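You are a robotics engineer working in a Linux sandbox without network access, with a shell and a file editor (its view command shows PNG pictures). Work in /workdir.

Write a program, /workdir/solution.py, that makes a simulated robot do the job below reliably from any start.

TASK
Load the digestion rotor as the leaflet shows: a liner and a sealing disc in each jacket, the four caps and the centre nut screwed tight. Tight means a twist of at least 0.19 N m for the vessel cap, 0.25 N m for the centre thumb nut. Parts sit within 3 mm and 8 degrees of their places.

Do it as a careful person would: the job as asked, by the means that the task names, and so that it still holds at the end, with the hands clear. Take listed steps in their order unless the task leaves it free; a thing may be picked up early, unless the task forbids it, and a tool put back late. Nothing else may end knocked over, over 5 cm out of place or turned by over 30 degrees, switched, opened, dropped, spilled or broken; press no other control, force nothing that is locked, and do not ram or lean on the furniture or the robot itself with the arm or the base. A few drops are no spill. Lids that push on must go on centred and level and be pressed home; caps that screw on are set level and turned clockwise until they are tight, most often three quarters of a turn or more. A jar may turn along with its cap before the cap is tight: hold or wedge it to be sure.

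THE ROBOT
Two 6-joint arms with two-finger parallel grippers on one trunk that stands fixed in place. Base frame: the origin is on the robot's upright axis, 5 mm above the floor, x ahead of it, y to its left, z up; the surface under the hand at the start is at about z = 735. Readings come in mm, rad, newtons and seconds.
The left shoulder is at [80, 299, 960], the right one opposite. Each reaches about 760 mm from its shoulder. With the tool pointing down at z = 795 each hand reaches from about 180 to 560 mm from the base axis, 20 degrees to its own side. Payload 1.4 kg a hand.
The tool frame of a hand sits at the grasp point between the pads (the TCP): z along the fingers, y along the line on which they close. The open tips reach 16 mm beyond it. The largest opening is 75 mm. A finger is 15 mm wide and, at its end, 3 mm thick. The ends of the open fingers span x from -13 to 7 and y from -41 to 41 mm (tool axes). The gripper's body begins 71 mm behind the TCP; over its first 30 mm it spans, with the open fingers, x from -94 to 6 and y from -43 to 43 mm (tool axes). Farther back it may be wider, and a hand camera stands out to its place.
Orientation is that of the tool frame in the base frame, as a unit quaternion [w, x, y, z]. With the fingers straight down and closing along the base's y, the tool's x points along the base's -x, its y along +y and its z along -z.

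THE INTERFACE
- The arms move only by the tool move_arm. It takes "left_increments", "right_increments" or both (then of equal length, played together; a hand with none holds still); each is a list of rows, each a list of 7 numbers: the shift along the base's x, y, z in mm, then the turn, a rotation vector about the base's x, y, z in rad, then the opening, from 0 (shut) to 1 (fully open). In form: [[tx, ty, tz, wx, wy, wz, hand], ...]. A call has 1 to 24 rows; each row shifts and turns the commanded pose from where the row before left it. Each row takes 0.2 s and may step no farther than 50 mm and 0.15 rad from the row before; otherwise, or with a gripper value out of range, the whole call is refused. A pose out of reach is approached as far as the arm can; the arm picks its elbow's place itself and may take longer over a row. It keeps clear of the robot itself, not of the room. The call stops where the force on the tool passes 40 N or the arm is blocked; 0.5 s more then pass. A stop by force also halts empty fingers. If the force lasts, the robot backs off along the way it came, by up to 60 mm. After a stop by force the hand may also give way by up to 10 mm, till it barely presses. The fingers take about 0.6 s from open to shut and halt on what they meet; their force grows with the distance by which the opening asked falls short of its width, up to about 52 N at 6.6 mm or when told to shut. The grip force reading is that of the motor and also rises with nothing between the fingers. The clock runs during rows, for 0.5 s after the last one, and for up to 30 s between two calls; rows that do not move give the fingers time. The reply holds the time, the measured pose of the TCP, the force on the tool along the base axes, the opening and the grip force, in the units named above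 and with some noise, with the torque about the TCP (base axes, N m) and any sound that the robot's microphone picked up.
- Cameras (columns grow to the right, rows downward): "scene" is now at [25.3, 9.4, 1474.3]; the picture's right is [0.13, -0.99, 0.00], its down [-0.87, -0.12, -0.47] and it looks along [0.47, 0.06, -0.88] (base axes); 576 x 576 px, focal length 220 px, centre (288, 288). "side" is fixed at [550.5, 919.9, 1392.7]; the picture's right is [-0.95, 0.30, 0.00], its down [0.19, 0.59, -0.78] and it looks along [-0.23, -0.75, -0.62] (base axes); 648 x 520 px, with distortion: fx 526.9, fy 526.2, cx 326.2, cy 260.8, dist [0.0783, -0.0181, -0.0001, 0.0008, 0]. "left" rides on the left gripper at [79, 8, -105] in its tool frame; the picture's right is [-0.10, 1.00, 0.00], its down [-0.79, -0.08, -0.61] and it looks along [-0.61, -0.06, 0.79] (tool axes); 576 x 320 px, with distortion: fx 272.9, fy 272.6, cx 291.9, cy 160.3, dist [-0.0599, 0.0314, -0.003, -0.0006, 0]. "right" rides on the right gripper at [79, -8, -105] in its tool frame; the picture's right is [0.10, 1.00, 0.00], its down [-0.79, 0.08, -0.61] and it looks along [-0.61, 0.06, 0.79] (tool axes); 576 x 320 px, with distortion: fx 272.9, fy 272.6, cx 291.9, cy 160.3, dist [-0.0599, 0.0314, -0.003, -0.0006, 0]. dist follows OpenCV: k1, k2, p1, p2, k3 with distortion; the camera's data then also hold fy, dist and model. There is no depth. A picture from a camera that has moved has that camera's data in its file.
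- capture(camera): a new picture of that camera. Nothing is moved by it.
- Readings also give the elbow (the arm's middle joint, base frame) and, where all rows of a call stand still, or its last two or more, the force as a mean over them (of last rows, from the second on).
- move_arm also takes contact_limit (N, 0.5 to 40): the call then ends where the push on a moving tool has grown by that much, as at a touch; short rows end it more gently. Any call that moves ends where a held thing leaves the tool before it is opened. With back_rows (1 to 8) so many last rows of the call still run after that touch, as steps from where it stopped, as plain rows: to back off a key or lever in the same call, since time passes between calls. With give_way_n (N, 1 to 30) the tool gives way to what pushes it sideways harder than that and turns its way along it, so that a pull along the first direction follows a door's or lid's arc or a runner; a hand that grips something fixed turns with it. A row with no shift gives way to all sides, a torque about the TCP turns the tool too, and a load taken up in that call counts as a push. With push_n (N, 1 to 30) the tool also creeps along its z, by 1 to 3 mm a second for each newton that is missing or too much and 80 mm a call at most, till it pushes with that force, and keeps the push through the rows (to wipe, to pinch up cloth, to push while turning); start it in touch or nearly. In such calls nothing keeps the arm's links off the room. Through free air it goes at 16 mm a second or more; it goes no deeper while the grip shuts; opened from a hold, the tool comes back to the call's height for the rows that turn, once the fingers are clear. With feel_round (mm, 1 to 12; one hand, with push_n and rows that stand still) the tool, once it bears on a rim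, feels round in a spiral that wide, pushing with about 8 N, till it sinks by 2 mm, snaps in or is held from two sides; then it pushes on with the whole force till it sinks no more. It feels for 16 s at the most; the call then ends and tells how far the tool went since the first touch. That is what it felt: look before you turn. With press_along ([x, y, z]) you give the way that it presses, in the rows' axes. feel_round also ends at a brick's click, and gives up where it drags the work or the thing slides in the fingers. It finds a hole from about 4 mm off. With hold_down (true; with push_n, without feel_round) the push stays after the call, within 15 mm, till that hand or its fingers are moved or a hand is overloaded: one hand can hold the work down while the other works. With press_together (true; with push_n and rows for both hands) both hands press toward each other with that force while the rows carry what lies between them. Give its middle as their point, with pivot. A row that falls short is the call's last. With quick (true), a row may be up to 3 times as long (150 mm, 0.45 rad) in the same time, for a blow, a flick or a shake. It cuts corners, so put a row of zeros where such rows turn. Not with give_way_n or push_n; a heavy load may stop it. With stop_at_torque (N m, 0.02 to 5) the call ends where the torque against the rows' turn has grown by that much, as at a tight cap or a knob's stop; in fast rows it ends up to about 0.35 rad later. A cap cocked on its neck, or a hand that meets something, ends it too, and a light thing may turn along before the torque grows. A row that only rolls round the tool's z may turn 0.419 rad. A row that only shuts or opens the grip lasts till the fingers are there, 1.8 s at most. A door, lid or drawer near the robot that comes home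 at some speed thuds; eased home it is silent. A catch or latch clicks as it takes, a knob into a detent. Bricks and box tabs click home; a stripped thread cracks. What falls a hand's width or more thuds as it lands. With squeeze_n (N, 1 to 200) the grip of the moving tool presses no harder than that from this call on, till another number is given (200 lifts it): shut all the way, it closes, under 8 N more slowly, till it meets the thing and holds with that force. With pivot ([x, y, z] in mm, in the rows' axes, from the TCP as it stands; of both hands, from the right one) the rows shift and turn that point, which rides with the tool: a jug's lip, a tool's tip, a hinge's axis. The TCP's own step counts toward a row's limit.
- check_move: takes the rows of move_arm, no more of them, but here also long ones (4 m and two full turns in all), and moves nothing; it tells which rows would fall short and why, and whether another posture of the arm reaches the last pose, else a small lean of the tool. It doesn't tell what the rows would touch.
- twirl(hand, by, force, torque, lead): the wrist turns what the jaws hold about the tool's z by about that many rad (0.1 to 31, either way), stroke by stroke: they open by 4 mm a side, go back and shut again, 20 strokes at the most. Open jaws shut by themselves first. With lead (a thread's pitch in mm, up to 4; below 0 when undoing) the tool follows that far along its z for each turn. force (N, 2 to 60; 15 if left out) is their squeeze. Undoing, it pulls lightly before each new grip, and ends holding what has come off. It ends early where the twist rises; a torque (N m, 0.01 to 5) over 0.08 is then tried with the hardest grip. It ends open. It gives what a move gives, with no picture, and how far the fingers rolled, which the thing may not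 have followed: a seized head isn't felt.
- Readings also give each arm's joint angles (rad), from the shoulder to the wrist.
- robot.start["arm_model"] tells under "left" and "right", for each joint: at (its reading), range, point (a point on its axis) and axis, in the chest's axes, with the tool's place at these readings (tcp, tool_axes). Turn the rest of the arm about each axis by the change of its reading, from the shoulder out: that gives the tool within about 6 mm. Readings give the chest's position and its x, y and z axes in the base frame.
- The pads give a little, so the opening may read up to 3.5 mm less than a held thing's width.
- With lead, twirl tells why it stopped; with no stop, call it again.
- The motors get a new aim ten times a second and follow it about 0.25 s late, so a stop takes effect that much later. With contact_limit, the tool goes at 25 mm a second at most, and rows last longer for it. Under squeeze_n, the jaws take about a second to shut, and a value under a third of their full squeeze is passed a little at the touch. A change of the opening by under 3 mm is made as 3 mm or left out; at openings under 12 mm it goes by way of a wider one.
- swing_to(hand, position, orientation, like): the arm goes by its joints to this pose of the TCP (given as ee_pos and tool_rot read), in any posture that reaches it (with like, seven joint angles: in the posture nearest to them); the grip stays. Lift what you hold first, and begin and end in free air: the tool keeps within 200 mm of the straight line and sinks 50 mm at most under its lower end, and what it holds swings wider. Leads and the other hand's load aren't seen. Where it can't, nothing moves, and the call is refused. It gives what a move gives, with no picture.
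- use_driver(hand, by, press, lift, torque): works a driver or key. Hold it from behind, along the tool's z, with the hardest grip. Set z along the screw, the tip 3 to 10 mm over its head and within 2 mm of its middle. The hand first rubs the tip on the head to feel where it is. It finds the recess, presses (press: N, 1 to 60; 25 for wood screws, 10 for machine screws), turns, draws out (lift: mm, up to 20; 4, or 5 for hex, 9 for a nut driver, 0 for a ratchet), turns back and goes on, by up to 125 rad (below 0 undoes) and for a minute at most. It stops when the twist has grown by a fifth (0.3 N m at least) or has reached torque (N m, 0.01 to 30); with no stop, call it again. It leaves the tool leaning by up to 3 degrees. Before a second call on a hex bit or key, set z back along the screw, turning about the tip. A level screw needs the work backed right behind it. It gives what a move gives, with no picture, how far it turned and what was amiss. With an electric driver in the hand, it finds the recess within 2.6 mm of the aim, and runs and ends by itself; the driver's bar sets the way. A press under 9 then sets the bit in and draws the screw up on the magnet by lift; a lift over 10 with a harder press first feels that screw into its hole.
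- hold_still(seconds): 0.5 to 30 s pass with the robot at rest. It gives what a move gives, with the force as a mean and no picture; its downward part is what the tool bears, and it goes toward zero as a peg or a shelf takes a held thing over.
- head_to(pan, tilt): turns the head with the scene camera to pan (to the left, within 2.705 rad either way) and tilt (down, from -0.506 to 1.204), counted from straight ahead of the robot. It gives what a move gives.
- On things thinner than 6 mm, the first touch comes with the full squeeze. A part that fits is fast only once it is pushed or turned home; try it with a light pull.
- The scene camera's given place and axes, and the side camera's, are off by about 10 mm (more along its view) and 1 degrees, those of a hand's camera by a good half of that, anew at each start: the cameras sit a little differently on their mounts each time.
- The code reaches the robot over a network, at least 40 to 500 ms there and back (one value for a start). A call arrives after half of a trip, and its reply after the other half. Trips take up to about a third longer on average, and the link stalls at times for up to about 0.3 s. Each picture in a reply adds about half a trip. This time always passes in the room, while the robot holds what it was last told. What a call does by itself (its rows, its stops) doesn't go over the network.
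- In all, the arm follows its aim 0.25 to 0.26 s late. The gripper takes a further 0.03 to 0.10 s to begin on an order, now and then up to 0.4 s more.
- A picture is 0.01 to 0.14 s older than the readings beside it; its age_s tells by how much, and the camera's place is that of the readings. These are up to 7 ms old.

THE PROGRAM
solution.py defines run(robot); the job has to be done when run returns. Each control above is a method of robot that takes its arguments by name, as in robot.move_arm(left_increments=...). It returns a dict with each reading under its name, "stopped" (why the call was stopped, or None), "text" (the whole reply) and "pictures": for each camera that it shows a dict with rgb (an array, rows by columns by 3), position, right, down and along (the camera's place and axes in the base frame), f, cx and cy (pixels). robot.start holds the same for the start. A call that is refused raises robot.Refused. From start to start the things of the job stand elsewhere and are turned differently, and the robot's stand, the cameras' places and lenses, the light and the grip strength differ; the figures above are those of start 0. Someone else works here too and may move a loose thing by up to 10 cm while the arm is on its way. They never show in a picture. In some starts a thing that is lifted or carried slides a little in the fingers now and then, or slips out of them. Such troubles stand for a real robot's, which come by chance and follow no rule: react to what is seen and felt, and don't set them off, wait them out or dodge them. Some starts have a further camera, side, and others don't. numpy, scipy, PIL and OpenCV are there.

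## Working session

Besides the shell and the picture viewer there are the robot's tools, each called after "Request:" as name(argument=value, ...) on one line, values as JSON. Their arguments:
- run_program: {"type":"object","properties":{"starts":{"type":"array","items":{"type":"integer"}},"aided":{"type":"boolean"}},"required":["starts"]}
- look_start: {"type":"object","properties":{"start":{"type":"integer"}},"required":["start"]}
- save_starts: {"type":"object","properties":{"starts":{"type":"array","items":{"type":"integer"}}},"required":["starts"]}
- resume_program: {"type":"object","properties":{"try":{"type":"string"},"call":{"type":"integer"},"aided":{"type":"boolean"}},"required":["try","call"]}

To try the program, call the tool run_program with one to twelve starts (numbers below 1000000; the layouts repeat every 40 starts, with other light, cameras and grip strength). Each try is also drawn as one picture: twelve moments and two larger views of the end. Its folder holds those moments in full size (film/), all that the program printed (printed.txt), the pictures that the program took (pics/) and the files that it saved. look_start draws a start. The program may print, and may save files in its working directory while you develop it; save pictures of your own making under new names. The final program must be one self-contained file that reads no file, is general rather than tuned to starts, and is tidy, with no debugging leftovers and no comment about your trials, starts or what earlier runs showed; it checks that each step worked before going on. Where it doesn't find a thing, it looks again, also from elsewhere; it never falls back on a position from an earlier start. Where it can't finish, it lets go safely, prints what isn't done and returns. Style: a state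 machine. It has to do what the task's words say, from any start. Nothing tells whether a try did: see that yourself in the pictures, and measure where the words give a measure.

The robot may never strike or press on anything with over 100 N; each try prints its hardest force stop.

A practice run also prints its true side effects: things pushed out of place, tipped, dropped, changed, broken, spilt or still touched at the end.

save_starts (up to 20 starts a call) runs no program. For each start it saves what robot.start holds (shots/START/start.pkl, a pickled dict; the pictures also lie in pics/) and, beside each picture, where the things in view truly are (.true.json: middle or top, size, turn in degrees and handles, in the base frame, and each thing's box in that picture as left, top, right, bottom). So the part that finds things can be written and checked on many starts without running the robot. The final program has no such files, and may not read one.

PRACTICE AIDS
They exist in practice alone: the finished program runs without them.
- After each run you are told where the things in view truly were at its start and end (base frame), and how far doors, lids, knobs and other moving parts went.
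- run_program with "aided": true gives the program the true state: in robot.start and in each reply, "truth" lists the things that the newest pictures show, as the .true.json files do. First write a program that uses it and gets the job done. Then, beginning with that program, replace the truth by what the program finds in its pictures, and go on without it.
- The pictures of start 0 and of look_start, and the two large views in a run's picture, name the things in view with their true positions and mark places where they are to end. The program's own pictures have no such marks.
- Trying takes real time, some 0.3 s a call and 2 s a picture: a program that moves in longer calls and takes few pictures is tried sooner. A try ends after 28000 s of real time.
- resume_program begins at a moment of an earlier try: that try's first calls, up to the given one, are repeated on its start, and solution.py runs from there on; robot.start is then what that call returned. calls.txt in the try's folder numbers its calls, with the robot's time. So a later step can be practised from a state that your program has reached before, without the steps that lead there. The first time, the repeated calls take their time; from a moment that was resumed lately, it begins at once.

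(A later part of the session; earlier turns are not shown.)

```bash
cd /workdir && cat src/30_things.py src/40_view.py
```

```text
# ---------------------------------------------------------------- the things of the job

OTHER, WHITE, OCHRE, RED, BLUE, NAVY, BLACK, STEEL = range(8)
END, WALL, BORE = range(3)
HEX_NORMALS = circle(1, 0, 6)[:3, :2]


class Solid:
    """A round or six-sided prism along z. The bevels are those of its foot, its top and its bore's mouth."""

    def __init__(self, colour, radius, bottom, top, bore=0.0, bevels=(0, 0, 0), six_sided=False, at=(0, 0)):
        self.colour, self.radius, self.bottom, self.top = colour, radius, bottom, top
        self.bore, self.six_sided, self.at = bore, six_sided, np.array([at[0], at[1], 0.0])
        if six_sided:
            outward, slide = np.repeat(circle(1, 0, 6), 6, 0), np.tile(np.linspace(-.45, .45, 6), 6)[:, None]
        else:
            outward, slide = circle(1, 0, 72 if radius > 40 else 28 if radius > 11 else 12), 0
        along = np.cross(up(1), outward)
        rims = [(radius, bottom, 1, -1, bevels[0]), (radius, top, 1, 1, bevels[1])]
        rims += [(bore, bottom, -1, -1, 0), (bore, top, -1, 1, bevels[2])] if bore else []
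        self.corners = np.vstack([r * (outward + slide * along) + up(z) for r, z, _, _, _ in rims])
        self.wall_cuts = np.vstack([bevel * out * outward for _, _, out, _, bevel in rims])
        self.end_cuts = np.repeat([up(bevel * end) for _, _, _, end, bevel in rims], len(outward), 0)
        self.tangents = np.tile(along, (len(rims), 1))

    def crossing(self, eye, rays, radius):
        """Where rays enter and leave the endless prism of this radius."""
        if self.six_sided:
            start, rate = HEX_NORMALS @ eye[:2], rays[:, :2] @ HEX_NORMALS.T + 1e-12
            a, b = (-radius - start) / rate, (radius - start) / rate
            return np.minimum(a, b).max(1), np.maximum(a, b).min(1)
        a, b = rays[:, 0] ** 2 + rays[:, 1] ** 2 + 1e-12, rays[:, :2] @ eye[:2]
        square = b * b - a * (eye[:2] @ eye[:2] - radius ** 2)
        root = np.sqrt(np.maximum(square, 0))
        return np.where(square > 0, (-b - root) / a, np.inf), np.where(square > 0, (root - b) / a, -np.inf)

    def hit(self, eye, rays):
        """Distance along each ray and the face that it meets."""
        eye = eye - self.at
        a, b = (self.bottom - eye[2]) / (rays[:, 2] + 1e-12), (self.top - eye[2]) / (rays[:, 2] + 1e-12)
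        near, far = np.minimum(a, b), np.maximum(a, b)
        enter, leave = self.crossing(eye, rays, self.radius)
        distance, face = np.maximum(near, enter), np.where(enter > near, WALL, END)
        if self.bore:
            bore_enter, bore_leave = self.crossing(eye, rays, self.bore)
            within = (bore_enter < distance) & (distance < bore_leave)
            distance, face = np.where(within, bore_leave, distance), np.where(within, BORE, face)
        return np.where((distance < np.minimum(far, leave)) & (distance > 0), distance, np.inf), face

    def outline(self, eye):
        """Points on the rims and sides as seen from the eye, without and with the bevels, and their tangents."""
        eye = eye - self.at
        facing_wall, facing_end = (((eye - self.corners) * cuts).sum(1) for cuts in (self.wall_cuts, self.end_cuts))
        on_end = (facing_wall * facing_end < 0) & (abs(facing_wall) > abs(facing_end))
        rims = self.corners - np.where(on_end[:, None], self.wall_cuts, self.end_cuts)
        if self.six_sided:
            angles, radius = (np.arange(6) + .5) * PI / 3, self.radius / math.cos(PI / 6)
        else:
            half = math.acos(min(1.0, self.radius / max(1e-6, math.hypot(eye[0], eye[1]))))
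            angles, radius = bearing(eye) + np.array([-half, half]), self.radius
        count = int(np.clip((self.top - self.bottom) / 3, 2, 14))
        angle, z = grid(angles, self.bottom + (self.top - self.bottom) * (np.arange(count) + .5) / count).T
        sides = np.c_[radius * np.cos(angle), radius * np.sin(angle), z]
        return (np.vstack([self.corners, sides]) + self.at, np.vstack([rims, sides]) + self.at,
                np.vstack([self.tangents, np.tile(up(1), (len(z), 1))]))


SOCKETS = np.array([(39.0, 39.0, 0), (-39.0, 39.0, 0), (-39.0, -39.0, 0), (39.0, -39.0, 0)])
ROTOR_SOLIDS = [Solid(WHITE, 88, 3.6, 16, 0, (0, 2, 0)), Solid(WHITE, 10.1, 16, 124.8), Solid(STEEL, 4.5, 124.8, 161.3)] + \
               [Solid(NAVY, 23, 16, 31.8, 17.9, (0, 0, 2), True, socket) for socket in SOCKETS]

# body: the prism that a search looks for; grip and width: where the fingers take the part;
# entry and seat: height of its foot over the bench where it first meets its place, and where it rests.
Kind = namedtuple('Kind', 'name count height radius body solids grip width entry seat')
ROTOR = Kind('rotor', 1, 162, 88, ROTOR_SOLIDS[0], ROTOR_SOLIDS, 0, 0, 0, 0)
JACKET = Kind('jacket', 4, 80, 20, Solid(OCHRE, 19, 0, 80),
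              [Solid(OCHRE, 17.7, 0, 17.8, six_sided=True), Solid(OCHRE, 18.75, 17.8, 80, 14.6, (0, 0, 1.2))],
              70, 36.5, 32, 16)
LINER = Kind('liner', 4, 72, 17.3, Solid(WHITE, 14.8, 0, 72),
             [Solid(WHITE, 14.55, 0, 62, 11.45, (0.6, 0, 0)), Solid(WHITE, 17.3, 62, 72, 11.45, (0, 0.2, 1.4))],
             68, 33, 96, 34)
DISC = Kind('sealing disc', 4, 18, 16.5, Solid(RED, 16.5, 9.5, 18),
            [Solid(WHITE, 11.3, 0, 9.5, 0, (1.4, 0, 0)), Solid(RED, 16.5, 9.5, 18, 0, (0, 0.6, 0))],
            17, 31.7, 106, 96.5)
CAP = Kind('cap', 4, 38, 24.5, Solid(BLUE, 24, 0, 38), [Solid(BLUE, 24.35, 0, 38, 0, (1, 1.9, 0))], 31, 47.5, 114.5, 94)
SHIELD = Kind('shield', 1, 24, 76, Solid(OCHRE, 76, 0, 6),
              [Solid(OCHRE, 76, 0, 6.2, 0, (0, 0.5, 0)), Solid(WHITE, 19.1, 6.2, 24.2, 5.25, (0, 0.7, 0.4))],
              16, 37.2, 162, 125)
NUT = Kind('centre nut', 1, 24, 19, Solid(BLACK, 19, 6, 24),
           [Solid(BLACK, 8, 0, 6), Solid(BLACK, 19, 6, 24, 5.1, (0, 0.6, 0.2))], 15, 36.5, 162, 157)
LEAFLET_ORDER = (JACKET, LINER, DISC, CAP, SHIELD, NUT)


class Thing(Frame):
    """The rotor or a part. Its parent is the bench, the thing that it sits on or the tool that holds it."""

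    def __init__(self, belief, kind):
        super().__init__(belief, None, np.zeros(3), EYE, np.zeros(6))
        self.kind = kind
        self.support = 0.0      # share of its outline that the last picture of it confirmed
        self.seen_in = None     # the last picture that confirmed it
        self.certain = False    # seen too well to be something else
        self.flats_known = False

    def centre(self):
        p, R = self.pose()
        return p + R[:, 2] * self.kind.height / 2

    def bound(self):
        return math.hypot(self.kind.radius, self.kind.height / 2) + 1

    def rides_on(self, base):
        return self is base or isinstance(self.parent, Thing) and self.parent.rides_on(base)

    def upright(self):
        return lean(self.pose()[1]) < 0.3


def cast(things, eye, rays):
    """For each ray the distance, colour and face of what it meets first."""
    nearest, colour, face = np.full(len(rays), np.inf), np.full(len(rays), OTHER), np.full(len(rays), END)
    for thing in things:
        offset = thing.centre() - eye
        close = np.flatnonzero(offset @ offset - (rays @ offset) ** 2 < thing.bound() ** 2)
        if not len(close):
            continue
        p, R = thing.pose()
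        local_eye, local_rays = (eye - p) @ R, rays[close] @ R
        for solid in thing.kind.solids:
            distance, met = solid.hit(local_eye, local_rays)
            first = distance < nearest[close]
            index = close[first]
            nearest[index], colour[index], face[index] = distance[first], solid.colour, met[first]
    return nearest, colour, face


# ---------------------------------------------------------------- pictures

def ramp(value, low, high):
    return np.clip((value - low) / (high - low), 0, 1)


def picture_pose(picture):
    axes = np.array([picture['right'], picture['down'], picture['along']]).T
    return np.array(picture['position'], float), Rotation.from_matrix(axes).as_matrix()


class View:
    """A picture with its lens, its camera's frame, and how well each pixel matches each colour."""

    def __init__(self, picture, camera, tools, bench_z):
        self.camera = camera
        self.raw = np.asarray(picture['rgb'])
        self.height, self.width = self.raw.shape[:2]
        self.focal = np.array([picture['f'], picture.get('fy', picture['f'])])
        self.middle = np.array([picture['cx'], picture['cy']]) - 0.5
        self.distortion = np.array(picture.get('dist', np.zeros(5)), float)
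        self.eye, self.axes = camera.pose()
        self.tools = tools
        self.mask_robot()
        self.rgb = self.balanced(bench_z)
        self.likeness = self.classify(cv2.GaussianBlur(self.rgb, (0, 0), 0.6))

    def project(self, points):
        local = (points - self.eye) @ self.axes
        depth = np.maximum(local[..., 2], 1e-3)
        x, y = np.clip(local[..., 0] / depth, -20, 20), np.clip(local[..., 1] / depth, -20, 20)
        k1, k2, p1, p2, k3 = self.distortion
        r2 = np.minimum(x * x + y * y, 2.0)
        gain = 1 + r2 * (k1 + r2 * (k2 + r2 * k3)) + 2 * p1 * y + 2 * p2 * x
        return np.stack([x * gain + p2 * r2, y * gain + p1 * r2], -1) * self.focal + self.middle

    def rays(self, pixels):
        level = (np.asarray(pixels, float).reshape(-1, 1, 2) - self.middle) / self.focal
        level = cv2.undistortPoints(level, EYE, self.distortion).reshape(-1, 2)
        return unit(np.c_[level, np.ones(len(level))] @ self.axes.T)

    @staticmethod
    def sample(image, pixels, beyond=0.0):
        flat = np.clip(pixels, -9, 9999).astype(np.float32).reshape(-1, 2)
        sheet = np.resize(flat, (len(flat) // 512 + 1, 512, 2))
        values = cv2.remap(image, sheet, None, cv2.INTER_LINEAR, borderValue=beyond)
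        return values.reshape((-1,) + image.shape[2:])[:len(flat)].reshape(pixels.shape[:-1] + image.shape[2:])

    def mm_per_pixel(self, points):
        return norm(points - self.eye) / self.focal[0]

    def paint(self, mask, points, hull=True):
        points = points[(points - self.eye) @ self.axes[:, 2] > 15]
        if len(points) > 2:
            pixels = self.project(points).round().astype(np.int32)
            cv2.fillPoly(mask, [cv2.convexHull(pixels) if hull else pixels], 1.0)

    def mask_robot(self):
        """Mark where the robot hides the bench (hidden) and where it hides a held part (covered)."""
        hidden, covered = np.zeros((2, self.height, self.width), np.float32)
        self.paint(hidden, box_points(*CHEST_PLATE, 40) + [10, 0, 0])
        dark = cv2.blur(self.raw[..., 1], (3, 3)) < 0.7 * np.median(self.raw[..., 1])
        hidden = cv2.morphologyEx(hidden * dark, cv2.MORPH_OPEN, np.ones((17, 17)))
        for tool in self.tools:
            p, R = tool.pose()
            for sign in (1, -1):
                back, inside = [(face + [0, tool.gap / 2, 0]) * [1, sign, 1] @ R.T + p
                                for face in (FINGER_BACK, FINGER_INSIDE)]
                if tool is self.camera.parent:
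                    self.paint(covered, back, False)
                    self.paint(hidden, inside, False)
                else:
                    self.paint(hidden, np.vstack([back, inside]))
            if tool is self.camera.parent:
                self.paint(covered, box_points((-20, -45, -90), (7, 45, -58), 20) @ R.T + p)
                continue
            self.paint(hidden, GRIPPER_BODY @ R.T + p)
            joints = link_ends(tool.q) + ARM_BASE[tool.side]
            ball = 48 * unit(box_points((-1, -1, -1), (1, 1, 1), 1))
            for a, b in zip(joints, joints[1:]):
                self.paint(hidden, np.vstack([ball + a + (b - a) * share for share in np.linspace(0, 1, 5)]))
        self.covered = cv2.dilate(covered, np.ones((3, 3)))
        self.hidden = cv2.dilate(np.maximum(hidden, covered), np.ones((7, 7)))
        for mask in (self.covered, self.hidden):
            mask[:4], mask[-4:], mask[:, :4], mask[:, -4:] = 1, 1, 1, 1

    def balanced(self, bench_z):
        """The picture with its brightness and colour cast set by the bench top."""
        rgb, bench = self.raw.astype(np.float32), np.array([100, 112, 122], np.float32)
        pixels = grid(np.arange(6, self.width, 6), np.arange(6, self.height, 6))
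        rays = self.rays(pixels)
        spots = self.eye + rays * ((bench_z - self.eye[2]) / np.minimum(rays[:, 2], -1e-3))[:, None]
        colours = self.sample(rgb, pixels) + 1
        blueness = np.log(colours[:, 2] / colours[:, 0])
        plain = (abs(spots[:, 0] - 480) < 320) & (abs(spots[:, 1]) < 750) & (abs(blueness - 0.2) < 0.17) & \
                (colours[:, 1] > 45) & (colours[:, 1] < 185) & (self.sample(self.hidden, pixels) < 0.5)
        if plain.sum() < 40:
            return rgb
        level = np.percentile(colours[plain, 1], 40)
        tint = np.median(colours[plain] / colours[plain, 1:2], 0)
        return rgb * (np.clip(bench / bench[1] / tint, 0.88, 1.14) * np.clip(108 / level, 0.6, 1.8)).astype(np.float32)

    @staticmethod
    def classify(rgb):
        red, green, blue = np.log(rgb + 6).transpose(2, 0, 1)
        warmth, redness, light = red - blue, red - green, rgb[..., 1]
        grey = ramp(warmth, -0.17, -0.09) * ramp(warmth, 0.30, 0.18)
        reddish = ramp(redness - 0.62 * warmth, -0.03, 0.08)
        likeness = {WHITE: grey * ramp(light, 70, 115),
                    OCHRE: ramp(warmth, 0.22, 0.45) * ramp(redness, 0.03, 0.12) * (1 - reddish),
                    RED: ramp(redness, 0.15, 0.4) * reddish,
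                    BLUE: ramp(warmth, -0.40, -0.62),
                    NAVY: ramp(warmth, -0.28, -0.45),
                    BLACK: ramp(light, 98, 74) * ramp(abs(warmth), 0.22, 0.12)}
        likeness[STEEL] = grey
        return {colour: np.ascontiguousarray(image, np.float32) for colour, image in likeness.items()}

    def mask_of(self, things, margin):
        """The pixels that the robot or these things account for."""
        mask = self.hidden.copy()
        for thing in things:
            p, R = thing.pose()
            for solid in thing.kind.solids:
                ends = (solid.bottom - margin / 2, solid.top + margin / 2)
                self.paint(mask, np.vstack([circle(solid.radius + margin, z, 16) + solid.at for z in ends]) @ R.T + p)
        return mask

    def shows(self, colour, points, mask):
        """Mean likeness over the last axis of the points, and the share of them that is not masked."""
        pixels = self.project(points)
        clear = 1 - self.sample(mask, pixels, 1.0)
        return (self.sample(self.likeness[colour], pixels) * clear).sum(-1) / (clear.sum(-1) + 0.5), clear.mean(-1)

    def match(self, kind, feet, axes, mask):
        """How much it looks as if a part had its foot and its axis so, for many such poses."""
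        body = kind.body
        sight = feet + axes * (body.bottom + body.top) / 2 - self.eye
        across = unit(np.cross(axes, sight))
        away = np.cross(across, axes) * -np.sign((sight * axes).sum(-1, keepdims=True) + 1e-9)
        levels = np.linspace(body.bottom + 1, body.top - 1, 4)
        inner = np.vstack([circle(0.75 * body.radius, z, 8) for z in levels])
        arc = circle(1, 0, 8)[1:4]
        rim = np.vstack([np.tile([(1, 0, 0), (-1, 0, 0)], (4, 1)), arc, -arc])
        rim_levels = np.r_[np.repeat(levels, 2), [body.top + 3] * 3, [body.bottom - 3] * 3]
        frames = np.stack([across, away, axes + 0 * across], 1)
        radius = body.radius + np.maximum(4, 2 * norm(sight) / self.focal[0])
        outer = rim * radius[:, None, None] + rim_levels[:, None] * up(1)
        filled, visible = self.shows(body.colour, feet[:, None] + inner @ frames, mask)
        spilt, _ = self.shows(body.colour, feet[:, None] + outer @ frames, mask)
        return (filled - 0.8 * spilt) * ramp(visible, 0.15, 0.6)


class Outline:
    """Points on the visible edges of a frame, and where a view shows these edges."""

    def __init__(self, view, frame, points, tangents, colours, darker):
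        self.view, self.frame, self.points, self.tangents = view, frame, points, tangents
        self.colours, self.darker = colours, darker
        self.found, self.normals, self.trust = np.zeros((len(points), 2)), None, np.zeros(len(points))

    @staticmethod
    def trace(view, frame, points, tangents):
        p, R = frame.pose()
        placed = points @ R.T + p
        pixels = view.project(placed)
        along = unit(view.project(placed + 0.2 * tangents @ R.T) - pixels)
        return placed, pixels, np.c_[along[:, 1], -along[:, 0]]

    @classmethod
    def of_thing(cls, view, thing, scene):
        """The outline of a thing together with all that sits on it."""
        pieces = []
        for member in (other for other in scene if other.rides_on(thing)):
            (p, R), (at, axes) = member.pose(), member.pose_in(thing)
            for solid in member.kind.solids:
                corners, points, tangents = solid.outline((view.eye - p) @ R)
                pieces.append((corners @ axes.T + at, points @ axes.T + at, tangents @ axes.T))
        corners, points, tangents = (np.vstack(column) for column in zip(*pieces))
        placed, pixels, normals = cls.trace(view, thing, corners, tangents)
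        mask = view.covered if thing.parent is view.camera.parent else view.hidden
        index = np.flatnonzero(view.sample(mask, pixels, 1.0) < 0.5)
        if not len(index):
            return cls(view, thing, points[index], tangents[index], np.zeros((0, 2), int), np.zeros(0))
        probes = pixels[index, None] + np.array([-2, -0.3, 0.3, 2])[:, None] * normals[index, None]
        depth, colour, face = (column.reshape(-1, 4) for column in cast(scene, view.eye, view.rays(probes)))
        nearer, slack = norm(placed[index] - view.eye)[:, None] - depth[:, 1:3], 2 + 2 * view.mm_per_pixel(placed[index])
        bore, alike = face == BORE, colour[:, :-1] == colour[:, 1:]
        darker = (bore[:, 2:].all(1) * 1.0 - bore[:, :2].all(1)) * (bore[:, 1] != bore[:, 2]) * alike[:, 1]
        clean = ((alike == [True, False, True]).all(1) | (darker != 0)) & (nearer.max(1) < 9 + slack) & (nearer.min(1) < slack)
        return cls(view, thing, points[index[clean]], tangents[index[clean]], colour[clean, 1:3], darker[clean])

    @classmethod
    def of_fingers(cls, view, tool):
        points, tangents, outward = [], [], []
        for sign in (1, -1):
            for a, b, side in FINGER_OUTLINES:
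                line = (np.linspace(a, b, 10) + [0, tool.gap / 2, 0]) * [1, sign, 1]
                points.append(line)
                tangents.append(np.tile(unit(line[1] - line[0]), (10, 1)))
                outward.append(np.tile([0, sign * side, 0], (10, 1)))
        points, tangents = np.vstack(points), np.vstack(tangents)
        _, pixels, normals = cls.trace(view, tool, points, tangents)
        beside = cls.trace(view, tool, points + np.vstack(outward), tangents)[1]
        leaving = ((beside - pixels) * normals).sum(1) > 0
        colours = np.where(leaving[:, None], [BLACK, OTHER], [OTHER, BLACK])
        return cls(view, tool, points, tangents, colours, np.where(leaving, -1.0, 1.0))

    def quality(self, step, before, after):
        """How well a step in colour between two pixels suits each edge; the edges run along the first axis."""
        like = np.zeros((2, 2) + before.shape[:-1])
        for side in (0, 1):
            for colour in set(self.colours[:, side]) - {OTHER}:
                rows = self.colours[:, side] == colour
                like[side][:, rows] = self.view.sample(self.view.likeness[colour], np.array([before[rows], after[rows]]))
        first, second = self.colours[:, :1], self.colours[:, 1:]
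        fits_before = np.where(first == OTHER, 1 - 0.75 * like[1, 0], 0.15 + 0.85 * like[0, 0])
        fits_after = np.where(second == OTHER, 1 - 0.75 * like[0, 1], 0.15 + 0.85 * like[1, 1])
        fits = np.where(first == second, 0.6 * np.maximum(fits_before, fits_after), fits_before * fits_after)
        return ramp(norm(step), 0.35, 1.6) * fits * (self.darker[:, None] * step.sum(-1) <= 0)

    def scan(self, shifts, blur):
        """How well the outline suits the view, give or take so many pixels, after each of these shifts."""
        view = self.view
        placed, _, normals = self.trace(view, self.frame, self.points, self.tangents)
        pixels = view.project(placed[:, None] + shifts)
        before, after = pixels - blur * normals[:, None], pixels + blur * normals[:, None]
        step = np.sqrt(view.sample(view.rgb, after) + 10) - np.sqrt(view.sample(view.rgb, before) + 10)
        return self.quality(step, before, after).mean(0)

    def search(self, reach):
        """Look across each edge, this many pixels either way, for the step between its two colours."""
        view = self.view
        _, pixels, normals = self.trace(view, self.frame, self.points, self.tangents)
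        offsets = np.arange(-reach - 2.5, reach + 2.51, 0.5)
        lines = pixels[:, None] + offsets[:, None] * normals[:, None]
        along = np.c_[-normals[:, 1], normals[:, 0]][:, None]
        profile = np.sqrt(sum(view.sample(view.rgb, lines + k * along) for k in (-1, 0, 1)) / 3 + 10)
        step = profile[:, 6:-2] - profile[:, 2:-6]
        strength = norm(step)
        quality = self.quality(step, lines[:, :-8], lines[:, 8:])[:, 1:-1]
        quality *= (strength[:, 1:-1] >= strength[:, 2:]) & (strength[:, 1:-1] > strength[:, :-2])
        offsets = offsets[5:-5]
        best = (quality * np.sqrt(np.minimum(strength[:, 1:-1], 4)) * np.exp(-0.5 * (offsets / reach) ** 2)).argmax(1)
        rows = np.arange(len(best))
        a, b, c = (strength[rows, best + k] for k in range(3))
        shift = offsets[best] + np.clip(0.25 * (a - c) / np.minimum(a - 2 * b + c, -1e-6), -0.25, 0.25)
        self.found, self.normals = pixels + shift[:, None] * normals, normals
        self.trust = ramp(quality[rows, best], 0.05, 0.5)

    def misses(self):
        p, R = self.frame.pose()
        return ((self.found - self.view.project(self.points @ R.T + p)) * self.normals).sum(1)

    def slopes(self):
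        """How far each edge moves in the picture with a shift or turn of the frame against the camera."""
        p, R = self.frame.pose()
        placed = self.points @ R.T + p
        moved = self.view.project(placed[:, None] + 0.01 * EYE) - self.view.project(placed)[:, None]
        by_shift = (moved * self.normals[:, None]).sum(-1) / 0.01
        return np.c_[by_shift, np.cross(placed, by_shift)]

    def support(self):
        """The share of the outline that the view bears out."""
        return float(np.mean(np.minimum(1, 2.5 * self.trust) * ramp(abs(self.misses()), 1.8, 0.9)))

    def correct(self, prior, change, tolerance):
        """One round of the iterated Kalman update. Returns the change from the prior and the new covariance."""
        belief, view = self.frame.belief, self.view
        misses, slopes = self.misses(), self.slopes()
        weights = self.trust / (1 + (misses / tolerance) ** 2) ** 2
        weights = weights / (0.45 ** 2 * (1 + weights.sum() / 15))
        relative = self.frame.motions() - view.camera.motions()
        information, spread = slopes.T * weights @ slopes, belief.cov @ relative.T
        gain = spread @ np.linalg.inv(np.eye(6) + information @ relative @ spread)
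        change = gain @ (slopes.T @ (weights * misses) + information @ relative @ change)
        belief.set_means(prior, change)
        view.eye, view.axes = view.camera.pose()
        learnt = gain @ information @ spread.T
        return change, belief.cov - (learnt + learnt.T) / 2
```

```bash
cd /workdir && cat src/50_world.py
```

```text
# ---------------------------------------------------------------- finding and tracking things

def read_angles(side, reply):
    """Joint readings, sharpened with the finer reading of the TCP's place."""
    joints, sign = reply[side + '_joint angles'], 1 if side == 'left' else -1
    q = np.array([-sign * joints[0], joints[1], joints[3], joints[4], sign * (joints[5] - PI / 2), sign * joints[6]])
    shifts = jacobian(q)[:3]
    error = reply[side + '_ee_pos'] - ARM_BASE[side] - forward(q)[0]
    return q + shifts.T @ np.linalg.solve(shifts @ shifts.T + EYE * 170.0 ** 2, error)


def workspace(step):
    """Points of the bench, in its frame, on which a part may stand."""
    spots = grid(np.arange(110, 860, step), np.arange(-860, 900, step), [0])
    return spots[np.hypot(spots[:, 0] - ARM_BASE['left'][0], abs(spots[:, 1]) - ARM_BASE['left'][1]) < 810]


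def window(middle, reach, step):
    steps = np.arange(-(reach // step), reach // step + 1) * step
    return middle + grid(steps, steps, [0])


def resting_poses(kind, tumbled):
    """Ways in which a part can rest: its foot as seen from the spot under its middle, and its axes."""
    poses = [(np.zeros(3), EYE)]
    if tumbled and kind is not SHIELD:
        if kind in (DISC, CAP, NUT):
            poses.append((up(kind.height), rx(PI)))
        for angle in np.arange(24) * PI / 12:
            poses.append((rz(angle) @ [-kind.height / 2, 0, (kind.radius + kind.body.radius) / 2], rz(angle) @ ry(PI / 2)))
    return poses


Fit = namedtuple('Fit', 'support count means cov')


class World:
    """Where everything is, as far as the pictures have shown."""
    SOCKET_RIMS = np.vstack([np.vstack([circle(20.6, 32, 6), circle(23.8, 32, 6) @ rz(PI / 6)]) + socket
                             for socket in SOCKETS])

    def __init__(self, start):
        self.belief = belief = Belief()
        self.bench = Frame(belief, None, up(738), EYE, [0, 0, 10, 0, 0, 0])
        self.head = Frame(belief, None, np.zeros(3), EYE, np.zeros(6))
        self.tools = {side: Tool(belief, side, read_angles(side, start)) for side in SIDES}
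        self.cameras = {'scene': Frame(belief, self.head, np.zeros(3), EYE, [10, 10, 16, .02, .02, .02])}
        for side, tool in self.tools.items():
            (p, R), (eye, axes) = forward(tool.q), picture_pose(start['pictures'][side])
            self.cameras[side] = Frame(belief, tool, (eye - ARM_BASE[side] - p) @ R, R.T @ axes, [7, 6, 8, .012, .012, .012])
        self.rotor = Thing(belief, ROTOR)
        self.parts = []
        self.mounts_known = set()
        self.clutter = None
        self.dismissed = []     # kinds and places for which a close look found no such part

    def located(self):
        return [thing for thing in [self.rotor] + self.parts if thing.parent]

    def loose(self, kind):
        return [part for part in self.parts if part.parent is self.bench and part.kind is kind]

    def missing(self):
        """The kinds of which not all parts are located."""
        return [kind for kind in (SHIELD, JACKET, CAP, DISC, LINER, NUT)
                if sum(part.kind is kind for part in self.located()) < kind.count]

    def spare(self, kind):
        """A part of this kind that is not located."""
        for part in self.parts:
            if part.kind is kind and not part.parent:
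                return part
        self.parts.append(Thing(self.belief, kind))
        return self.parts[-1]

    def view(self, name, picture):
        if name == 'scene':
            self.head.p, self.head.R = picture_pose(picture)
        return View(picture, self.cameras[name], list(self.tools.values()), self.bench.p[2])

    def observe(self, name, picture):
        """Confirm and sharpen the places of the things in a picture, and forget those that are gone."""
        view, rotor, tool = self.view(name, picture), self.rotor, self.tools.get(name)
        if tool and tool.gap > 30 and all(part.parent is not tool for part in self.parts):
            self.fit_fingers(view)
        if rotor.parent is None or self.in_view(view, rotor) and self.confirm(view, rotor) is False:
            self.find_rotor(view)
        if tool and rotor.seen_in is view and not rotor.flats_known:
            self.find_socket_flats(view)
        for part in sorted(self.parts, key=lambda part: norm(part.centre() - view.eye)):
            if part.parent in (self.bench, rotor, view.camera.parent) and self.in_view(view, part) and \
                    self.confirm(view, part) is False:
                if part.parent is self.bench and self.gone(view, part):
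                    part.parent = None
        return view

    def in_view(self, view, thing):
        offset = thing.centre() - view.eye
        return (view.camera.parent is self.head or norm(offset) < 480) and offset @ view.axes[:, 2] > 0.45 * norm(offset)

    def gone(self, view, part):
        """Whether the view shows much of a part's place, and nothing of its colour there."""
        body, (p, R) = part.kind.body, part.pose()
        points = np.vstack([circle(0.7 * body.radius, z, 8) for z in np.linspace(body.bottom, body.top, 5)]) @ R.T + p
        nearer = [thing for thing in self.located()
                  if thing is not part and norm(thing.centre() - view.eye) < norm(part.centre() - view.eye)]
        filled, visible = view.shows(body.colour, points, view.mask_of(nearer, 2))
        return visible > 0.5 and filled < 0.2

    def doubt(self, view, thing):
        """Uncertainty in mm of a thing's place across the line of sight."""
        relative, centre = thing.motions() - view.camera.motions(), thing.centre()
        shift = relative[:3] + np.cross(relative[3:].T, centre).T
        across = np.cross(shift.T, unit(centre - view.eye)).T
        return math.sqrt(np.trace(across @ self.belief.cov @ across.T))

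    def fit(self, view, frame, shift=None, reaches=(6, 4, 2.5, 2)):
        """Fit a thing or the fingers to a view, beginning with a shift. Leaves the belief as it was."""
        belief = self.belief
        prior, change, cov, outline = belief.means(), np.zeros(len(belief.cov)), belief.cov, None
        if shift is not None:
            middle, (p, R) = up((frame.kind.body.bottom + frame.kind.body.top) / 2), frame.pose()
            mark = Outline(view, frame, np.array([middle, middle]), None, None, None)
            mark.found, mark.normals, mark.trust = view.project(p + R @ middle + shift), np.eye(2), np.ones(2)
            for _ in range(2):
                change, _ = mark.correct(prior, change, math.inf)
        for count, reach in enumerate(reaches):
            if count % 2 == 0:
                outline = Outline.of_fingers(view, frame) if isinstance(frame, Tool) else \
                    Outline.of_thing(view, frame, self.located())
            if len(outline.points) < 16:
                break
            outline.search(reach)
            for tolerance in (reach, 0.55 * reach):
                change, cov = outline.correct(prior, change, tolerance)
        fitted = Fit(outline.support() if len(outline.points) >= 16 else 0.0, len(outline.points), belief.means(), cov)
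        self.adopt(view, prior, belief.cov)
        return fitted

    def adopt(self, view, means, cov):
        self.belief.cov = cov
        self.belief.set_means(means, np.zeros(len(cov)))
        view.eye, view.axes = view.camera.pose()

    def accept(self, view, thing, fitted):
        self.adopt(view, fitted.means, fitted.cov)
        thing.support, thing.seen_in = fitted.support, view
        close = view.camera.parent is not self.head and fitted.count > 30
        thing.certain |= fitted.support > (0.68 if close else 0.9 if thing.upright() else 1)

    def fit_fingers(self, view):
        """Learn how the camera sits on its hand from where it shows the fingers."""
        camera, tool = view.camera, view.camera.parent
        if tool.side not in self.mounts_known:
            outline = Outline.of_fingers(view, tool)
            placed, _, normals = Outline.trace(view, tool, outline.points, outline.tangents)
            dark = ramp(view.rgb.max(2), 105, 65)
            for step, margin in ((2.5, 7), (0.7, 3)):
                shifts = step * grid(*[np.arange(-8, 9)] * 3)
                pixels = view.project(placed - (shifts @ tool.pose()[1].T)[:, None])
                inward = margin * normals * outline.darker[:, None]
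                scores = (view.sample(dark, pixels + inward) - view.sample(dark, pixels - inward)).mean(1)
                camera.p = camera.p + shifts[np.argmax(scores - (norm(shifts) / 200) ** 2)]
                view.eye, view.axes = camera.pose()
        fitted = self.fit(view, tool, reaches=(3, 2) if tool.side in self.mounts_known else (8, 6, 4, 3, 2))
        if fitted.support > 0.6:
            self.adopt(view, fitted.means, fitted.cov)
            self.mounts_known.add(tool.side)
        view.mask_robot()

    def rotor_scores(self, view, spots, yaws):
        """How much it looks as if the rotor, with what it carries, stood on each spot at each yaw."""
        spots = (spots + self.bench.p)[:, None]
        plate, visible = view.shows(WHITE, spots + circle(82, 16, 24), view.hidden)
        plate = plate - view.shows(WHITE, spots + circle(100, 10, 24), view.hidden)[0]
        marks = [(NAVY, self.SOCKET_RIMS)]
        for kind in (JACKET, CAP):
            cores = [part.p + circle(10, z, 4) for part in self.parts if part.parent is self.rotor and part.kind is kind
                     for z in (0.4 * kind.height, 0.8 * kind.height)]
            marks += [(kind.body.colour, np.vstack(cores))] if cores else []
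        scores = [plate + np.mean([view.shows(colour, spots + points @ rz(yaw).T, view.hidden)[0]
                                   for colour, points in marks], 0) for yaw in yaws]
        return np.array(scores).T / 2 * ramp(visible, 0.1, 0.4)[:, None]

    def best_rotor_pose(self, view, spots, yaws):
        scores = self.rotor_scores(view, spots, yaws)
        spot, yaw = np.unravel_index(scores.argmax(), scores.shape)
        return scores.max(), spots[spot], yaws[yaw]

    def rough_shift(self, view, thing, outline):
        """Where a thing seems to be if its place is too unsure for its edges to be found at once."""
        doubt, scale = self.doubt(view, thing), view.mm_per_pixel(thing.centre())
        if thing.parent is not self.bench or doubt < 1.5 * scale:
            return None
        step = max(1.5 * scale, doubt / 7)
        shifts = window(np.zeros(3), min(3.5 * doubt + 4, 80), step)
        if thing is self.rotor and doubt > 5:
            scores = self.rotor_scores(view, thing.p + shifts, [bearing(thing.R[:, 0])])[:, 0]
        else:
            scores = outline.scan(shifts, step / scale)
        return shifts[np.argmax(scores - 0.01 * (norm(shifts) / doubt) ** 2)]

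    def confirm(self, view, thing):
        """Look for a thing at or near its place. True if it is there, False if not, None if the place is hidden."""
        outline = Outline.of_thing(view, thing, self.located())
        if len(outline.points) < 20:
            return None
        if thing.parent is view.camera.parent:
            drift, pivot = np.array([.5, .06, .5, .003, .012, .003]), GRIP_POINT
        else:
            drift, pivot = np.array([.3, .3, 0, 0, 0, .004]) * (thing.parent is self.bench), None
        cov, fits = self.belief.cov, []
        for scale in (1, 20):
            self.belief.cov = cov.copy()
            thing.loosen(scale * drift, pivot)
            fits.append(self.fit(view, thing, self.rough_shift(view, thing, outline),
                                 (6, 4, 2.5, 2) if scale == 1 else (12, 9, 6, 4, 2.5, 2)))
            if fits[0].support > 0.75 or not drift.any():
                break
        self.belief.cov = cov
        best = fits[-1] if fits[-1].support > max(0.6, fits[0].support + 0.12) else fits[0]
        if best.support > 0.5:
            self.accept(view, thing, best)
        return best.support > 0.5

    def try_poses(self, view, thing, parent, poses, sigma, needed, pivot=None):
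        """Fit a thing from each of several poses and keep the best, if its outline has the needed support."""
        belief = self.belief
        former, means, cov, fits = thing.parent, belief.means(), belief.cov, []
        for p, R in poses:
            belief.cov = cov.copy()
            thing.put(parent, p, R, sigma, pivot)
            fits.append(self.fit(view, thing, reaches=(9, 6, 4, 3, 2.5, 2)[2 * (view.camera.parent is self.head):]))
        best = max(fits, key=lambda fitted: fitted.support * min(1, fitted.count / 22))
        if best.support * min(1, best.count / 22) < needed:
            thing.parent = former
            self.adopt(view, means, cov)
            return False
        self.accept(view, thing, best)
        return True

    def find_rotor(self, view):
        rotor = self.rotor
        yaw = bearing(rotor.R[:, 0]) if rotor.parent else 0.0
        spots = window(rotor.p, 150, 7) if rotor.parent else workspace(8)
        spots = spots[np.argsort(-self.rotor_scores(view, spots, [yaw])[:, 0])[:40]]
        _, spot, yaw = self.best_rotor_pose(view, spots, yaw + np.arange(-18, 18) * PI / 36)
        score, spot, yaw = self.best_rotor_pose(view, window(spot, 8, 2), yaw + np.arange(-3, 4) * PI / 120)
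        if rotor.parent:
            turned = wrap(yaw - bearing(rotor.R[:, 0]), PI / 2)
            yaws = bearing(rotor.R[:, 0]) + turned + np.array([0, -PI / 2 * np.sign(turned)])
        else:
            yaws = [yaw, yaw + PI / 2]
        if score > 0.25:
            self.try_poses(view, rotor, self.bench, [(spot, rz(yaw)) for yaw in yaws], [30, 30, 0, 0, 0, .2], 0.5)

    def find_socket_flats(self, view):
        """The sockets' places repeat with each quarter turn of the rotor, their flats do not."""
        rotor, scores = self.rotor, []
        for _ in range(2):
            rotor.R = rotor.R @ rz(PI / 2)
            outline = Outline.of_thing(view, rotor, self.located())
            rims = (outline.colours == NAVY).any(1)
            outline.search(3)
            scores.append(np.sum((outline.trust * np.exp(-0.5 * (outline.misses() / 0.7) ** 2))[rims]) / (rims.sum() + 30))
        if scores[0] > scores[1]:
            rotor.R = rotor.R @ rz(PI / 2)
        rotor.flats_known = abs(scores[0] - scores[1]) > 0.12

    def find_missing(self, view):
        for tumbled in (False, True):
            for kind in self.missing():
                self.find_parts(view, kind, tumbled)

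    def find_parts(self, view, kind, tumbled):
        """Search the view for parts of a kind that are not located."""
        from_head, mask = view.camera.parent is self.head, view.mask_of(self.located(), 1)
        spots = workspace(3 if from_head else 2.5)
        middles = spots + self.bench.p + up(15 if tumbled else (kind.body.bottom + kind.body.top) / 2)
        near = (view.mm_per_pixel(middles) < 1.7) | from_head
        probes = middles[near, None] + circle(0.5 * kind.body.radius, 0, 3)
        spots = spots[near][view.shows(kind.body.colour, probes, mask)[0] > 0.3]
        taken = [(other.centre(), other.kind.radius + kind.radius - 8) for other in self.located() if other.parent is self.bench]
        for place, radius in taken + [(place, 20) for dismissed, place in self.dismissed if dismissed is kind and from_head]:
            spots = spots[norm(spots[:, :2] - place[:2]) > radius]
        spots, poses = spots[::len(spots) // 6000 + 1], resting_poses(kind, tumbled)
        scores = np.array([view.match(kind, self.bench.p + spots + foot, R[:, 2], mask) for foot, R in poses]).T
        for _ in range(kind.count + 8):
            if kind not in self.missing() or not scores.size or scores.max() < 0.25:
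                return
            here = np.flatnonzero(norm(spots - spots[scores.max(1).argmax()]) < kind.radius + 15)
            local = scores[here]
            ranked = [0] + [k for k in np.argsort(-local.max(0))[:5] if k and local[:, k].max() > local.max() - 0.15]
            guesses = [(spots[here[local[:, k].argmax()]] + poses[k][0], poses[k][1]) for k in ranked]
            part = self.spare(kind)
            part.flats_known = part.certain = False
            needed = 0.68 + 0.3 * max(0.0, 0.6 - local.max())
            self.try_poses(view, part, self.bench, guesses, [20, 20, .2, .003, .003, .3], needed)
            scores[here] = 0

    def find_held(self, view, part):
        """Find a part that has slid or swung in the fingers."""
        down = -part.parent.pose()[1][2]
        poses = [(GRIP_POINT + ry(swing) @ (part.p - GRIP_POINT) + slide * down, ry(swing) @ part.R)
                 for swing in np.arange(-4, 5) * 0.2 for slide in (0, 8)]
        return self.try_poses(view, part, part.parent, poses, [6, .4, 6, .02, .15, .02], 0.6, GRIP_POINT)

    def find_seated(self, view, part, base, foot, R):
        """Find a part in its seat or caught above it."""
        heights = np.arange(0, part.kind.entry - part.kind.seat + 8, 5)
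        return self.try_poses(view, part, base, [(foot + up(height), R) for height in heights], [.7, .7, 4, .06, .06, .05], 0.55)

    def find_flats(self, view, jacket):
        """Find how a jacket's six-sided foot is turned about its axis, if the view shows its lower edge."""
        R, scores, angles = jacket.R, [], np.arange(30) * PI / 90
        for angle in angles:
            jacket.R = R @ rz(angle)
            outline = Outline.of_thing(view, jacket, self.located())
            if np.sum(outline.points[:, 2] < 1) < 8:
                break
            outline.search(2)
            scores.append(np.mean((outline.trust * np.exp(-0.5 * (outline.misses() / 0.7) ** 2))[outline.points[:, 2] < 19]))
        jacket.R = R
        if len(scores) == len(angles) and max(scores) > 0.3:
            jacket.R = R @ rz(angles[np.argmax(ndimage.gaussian_filter1d(scores, 1.5, mode='wrap'))])
            jacket.flats_known = True
```

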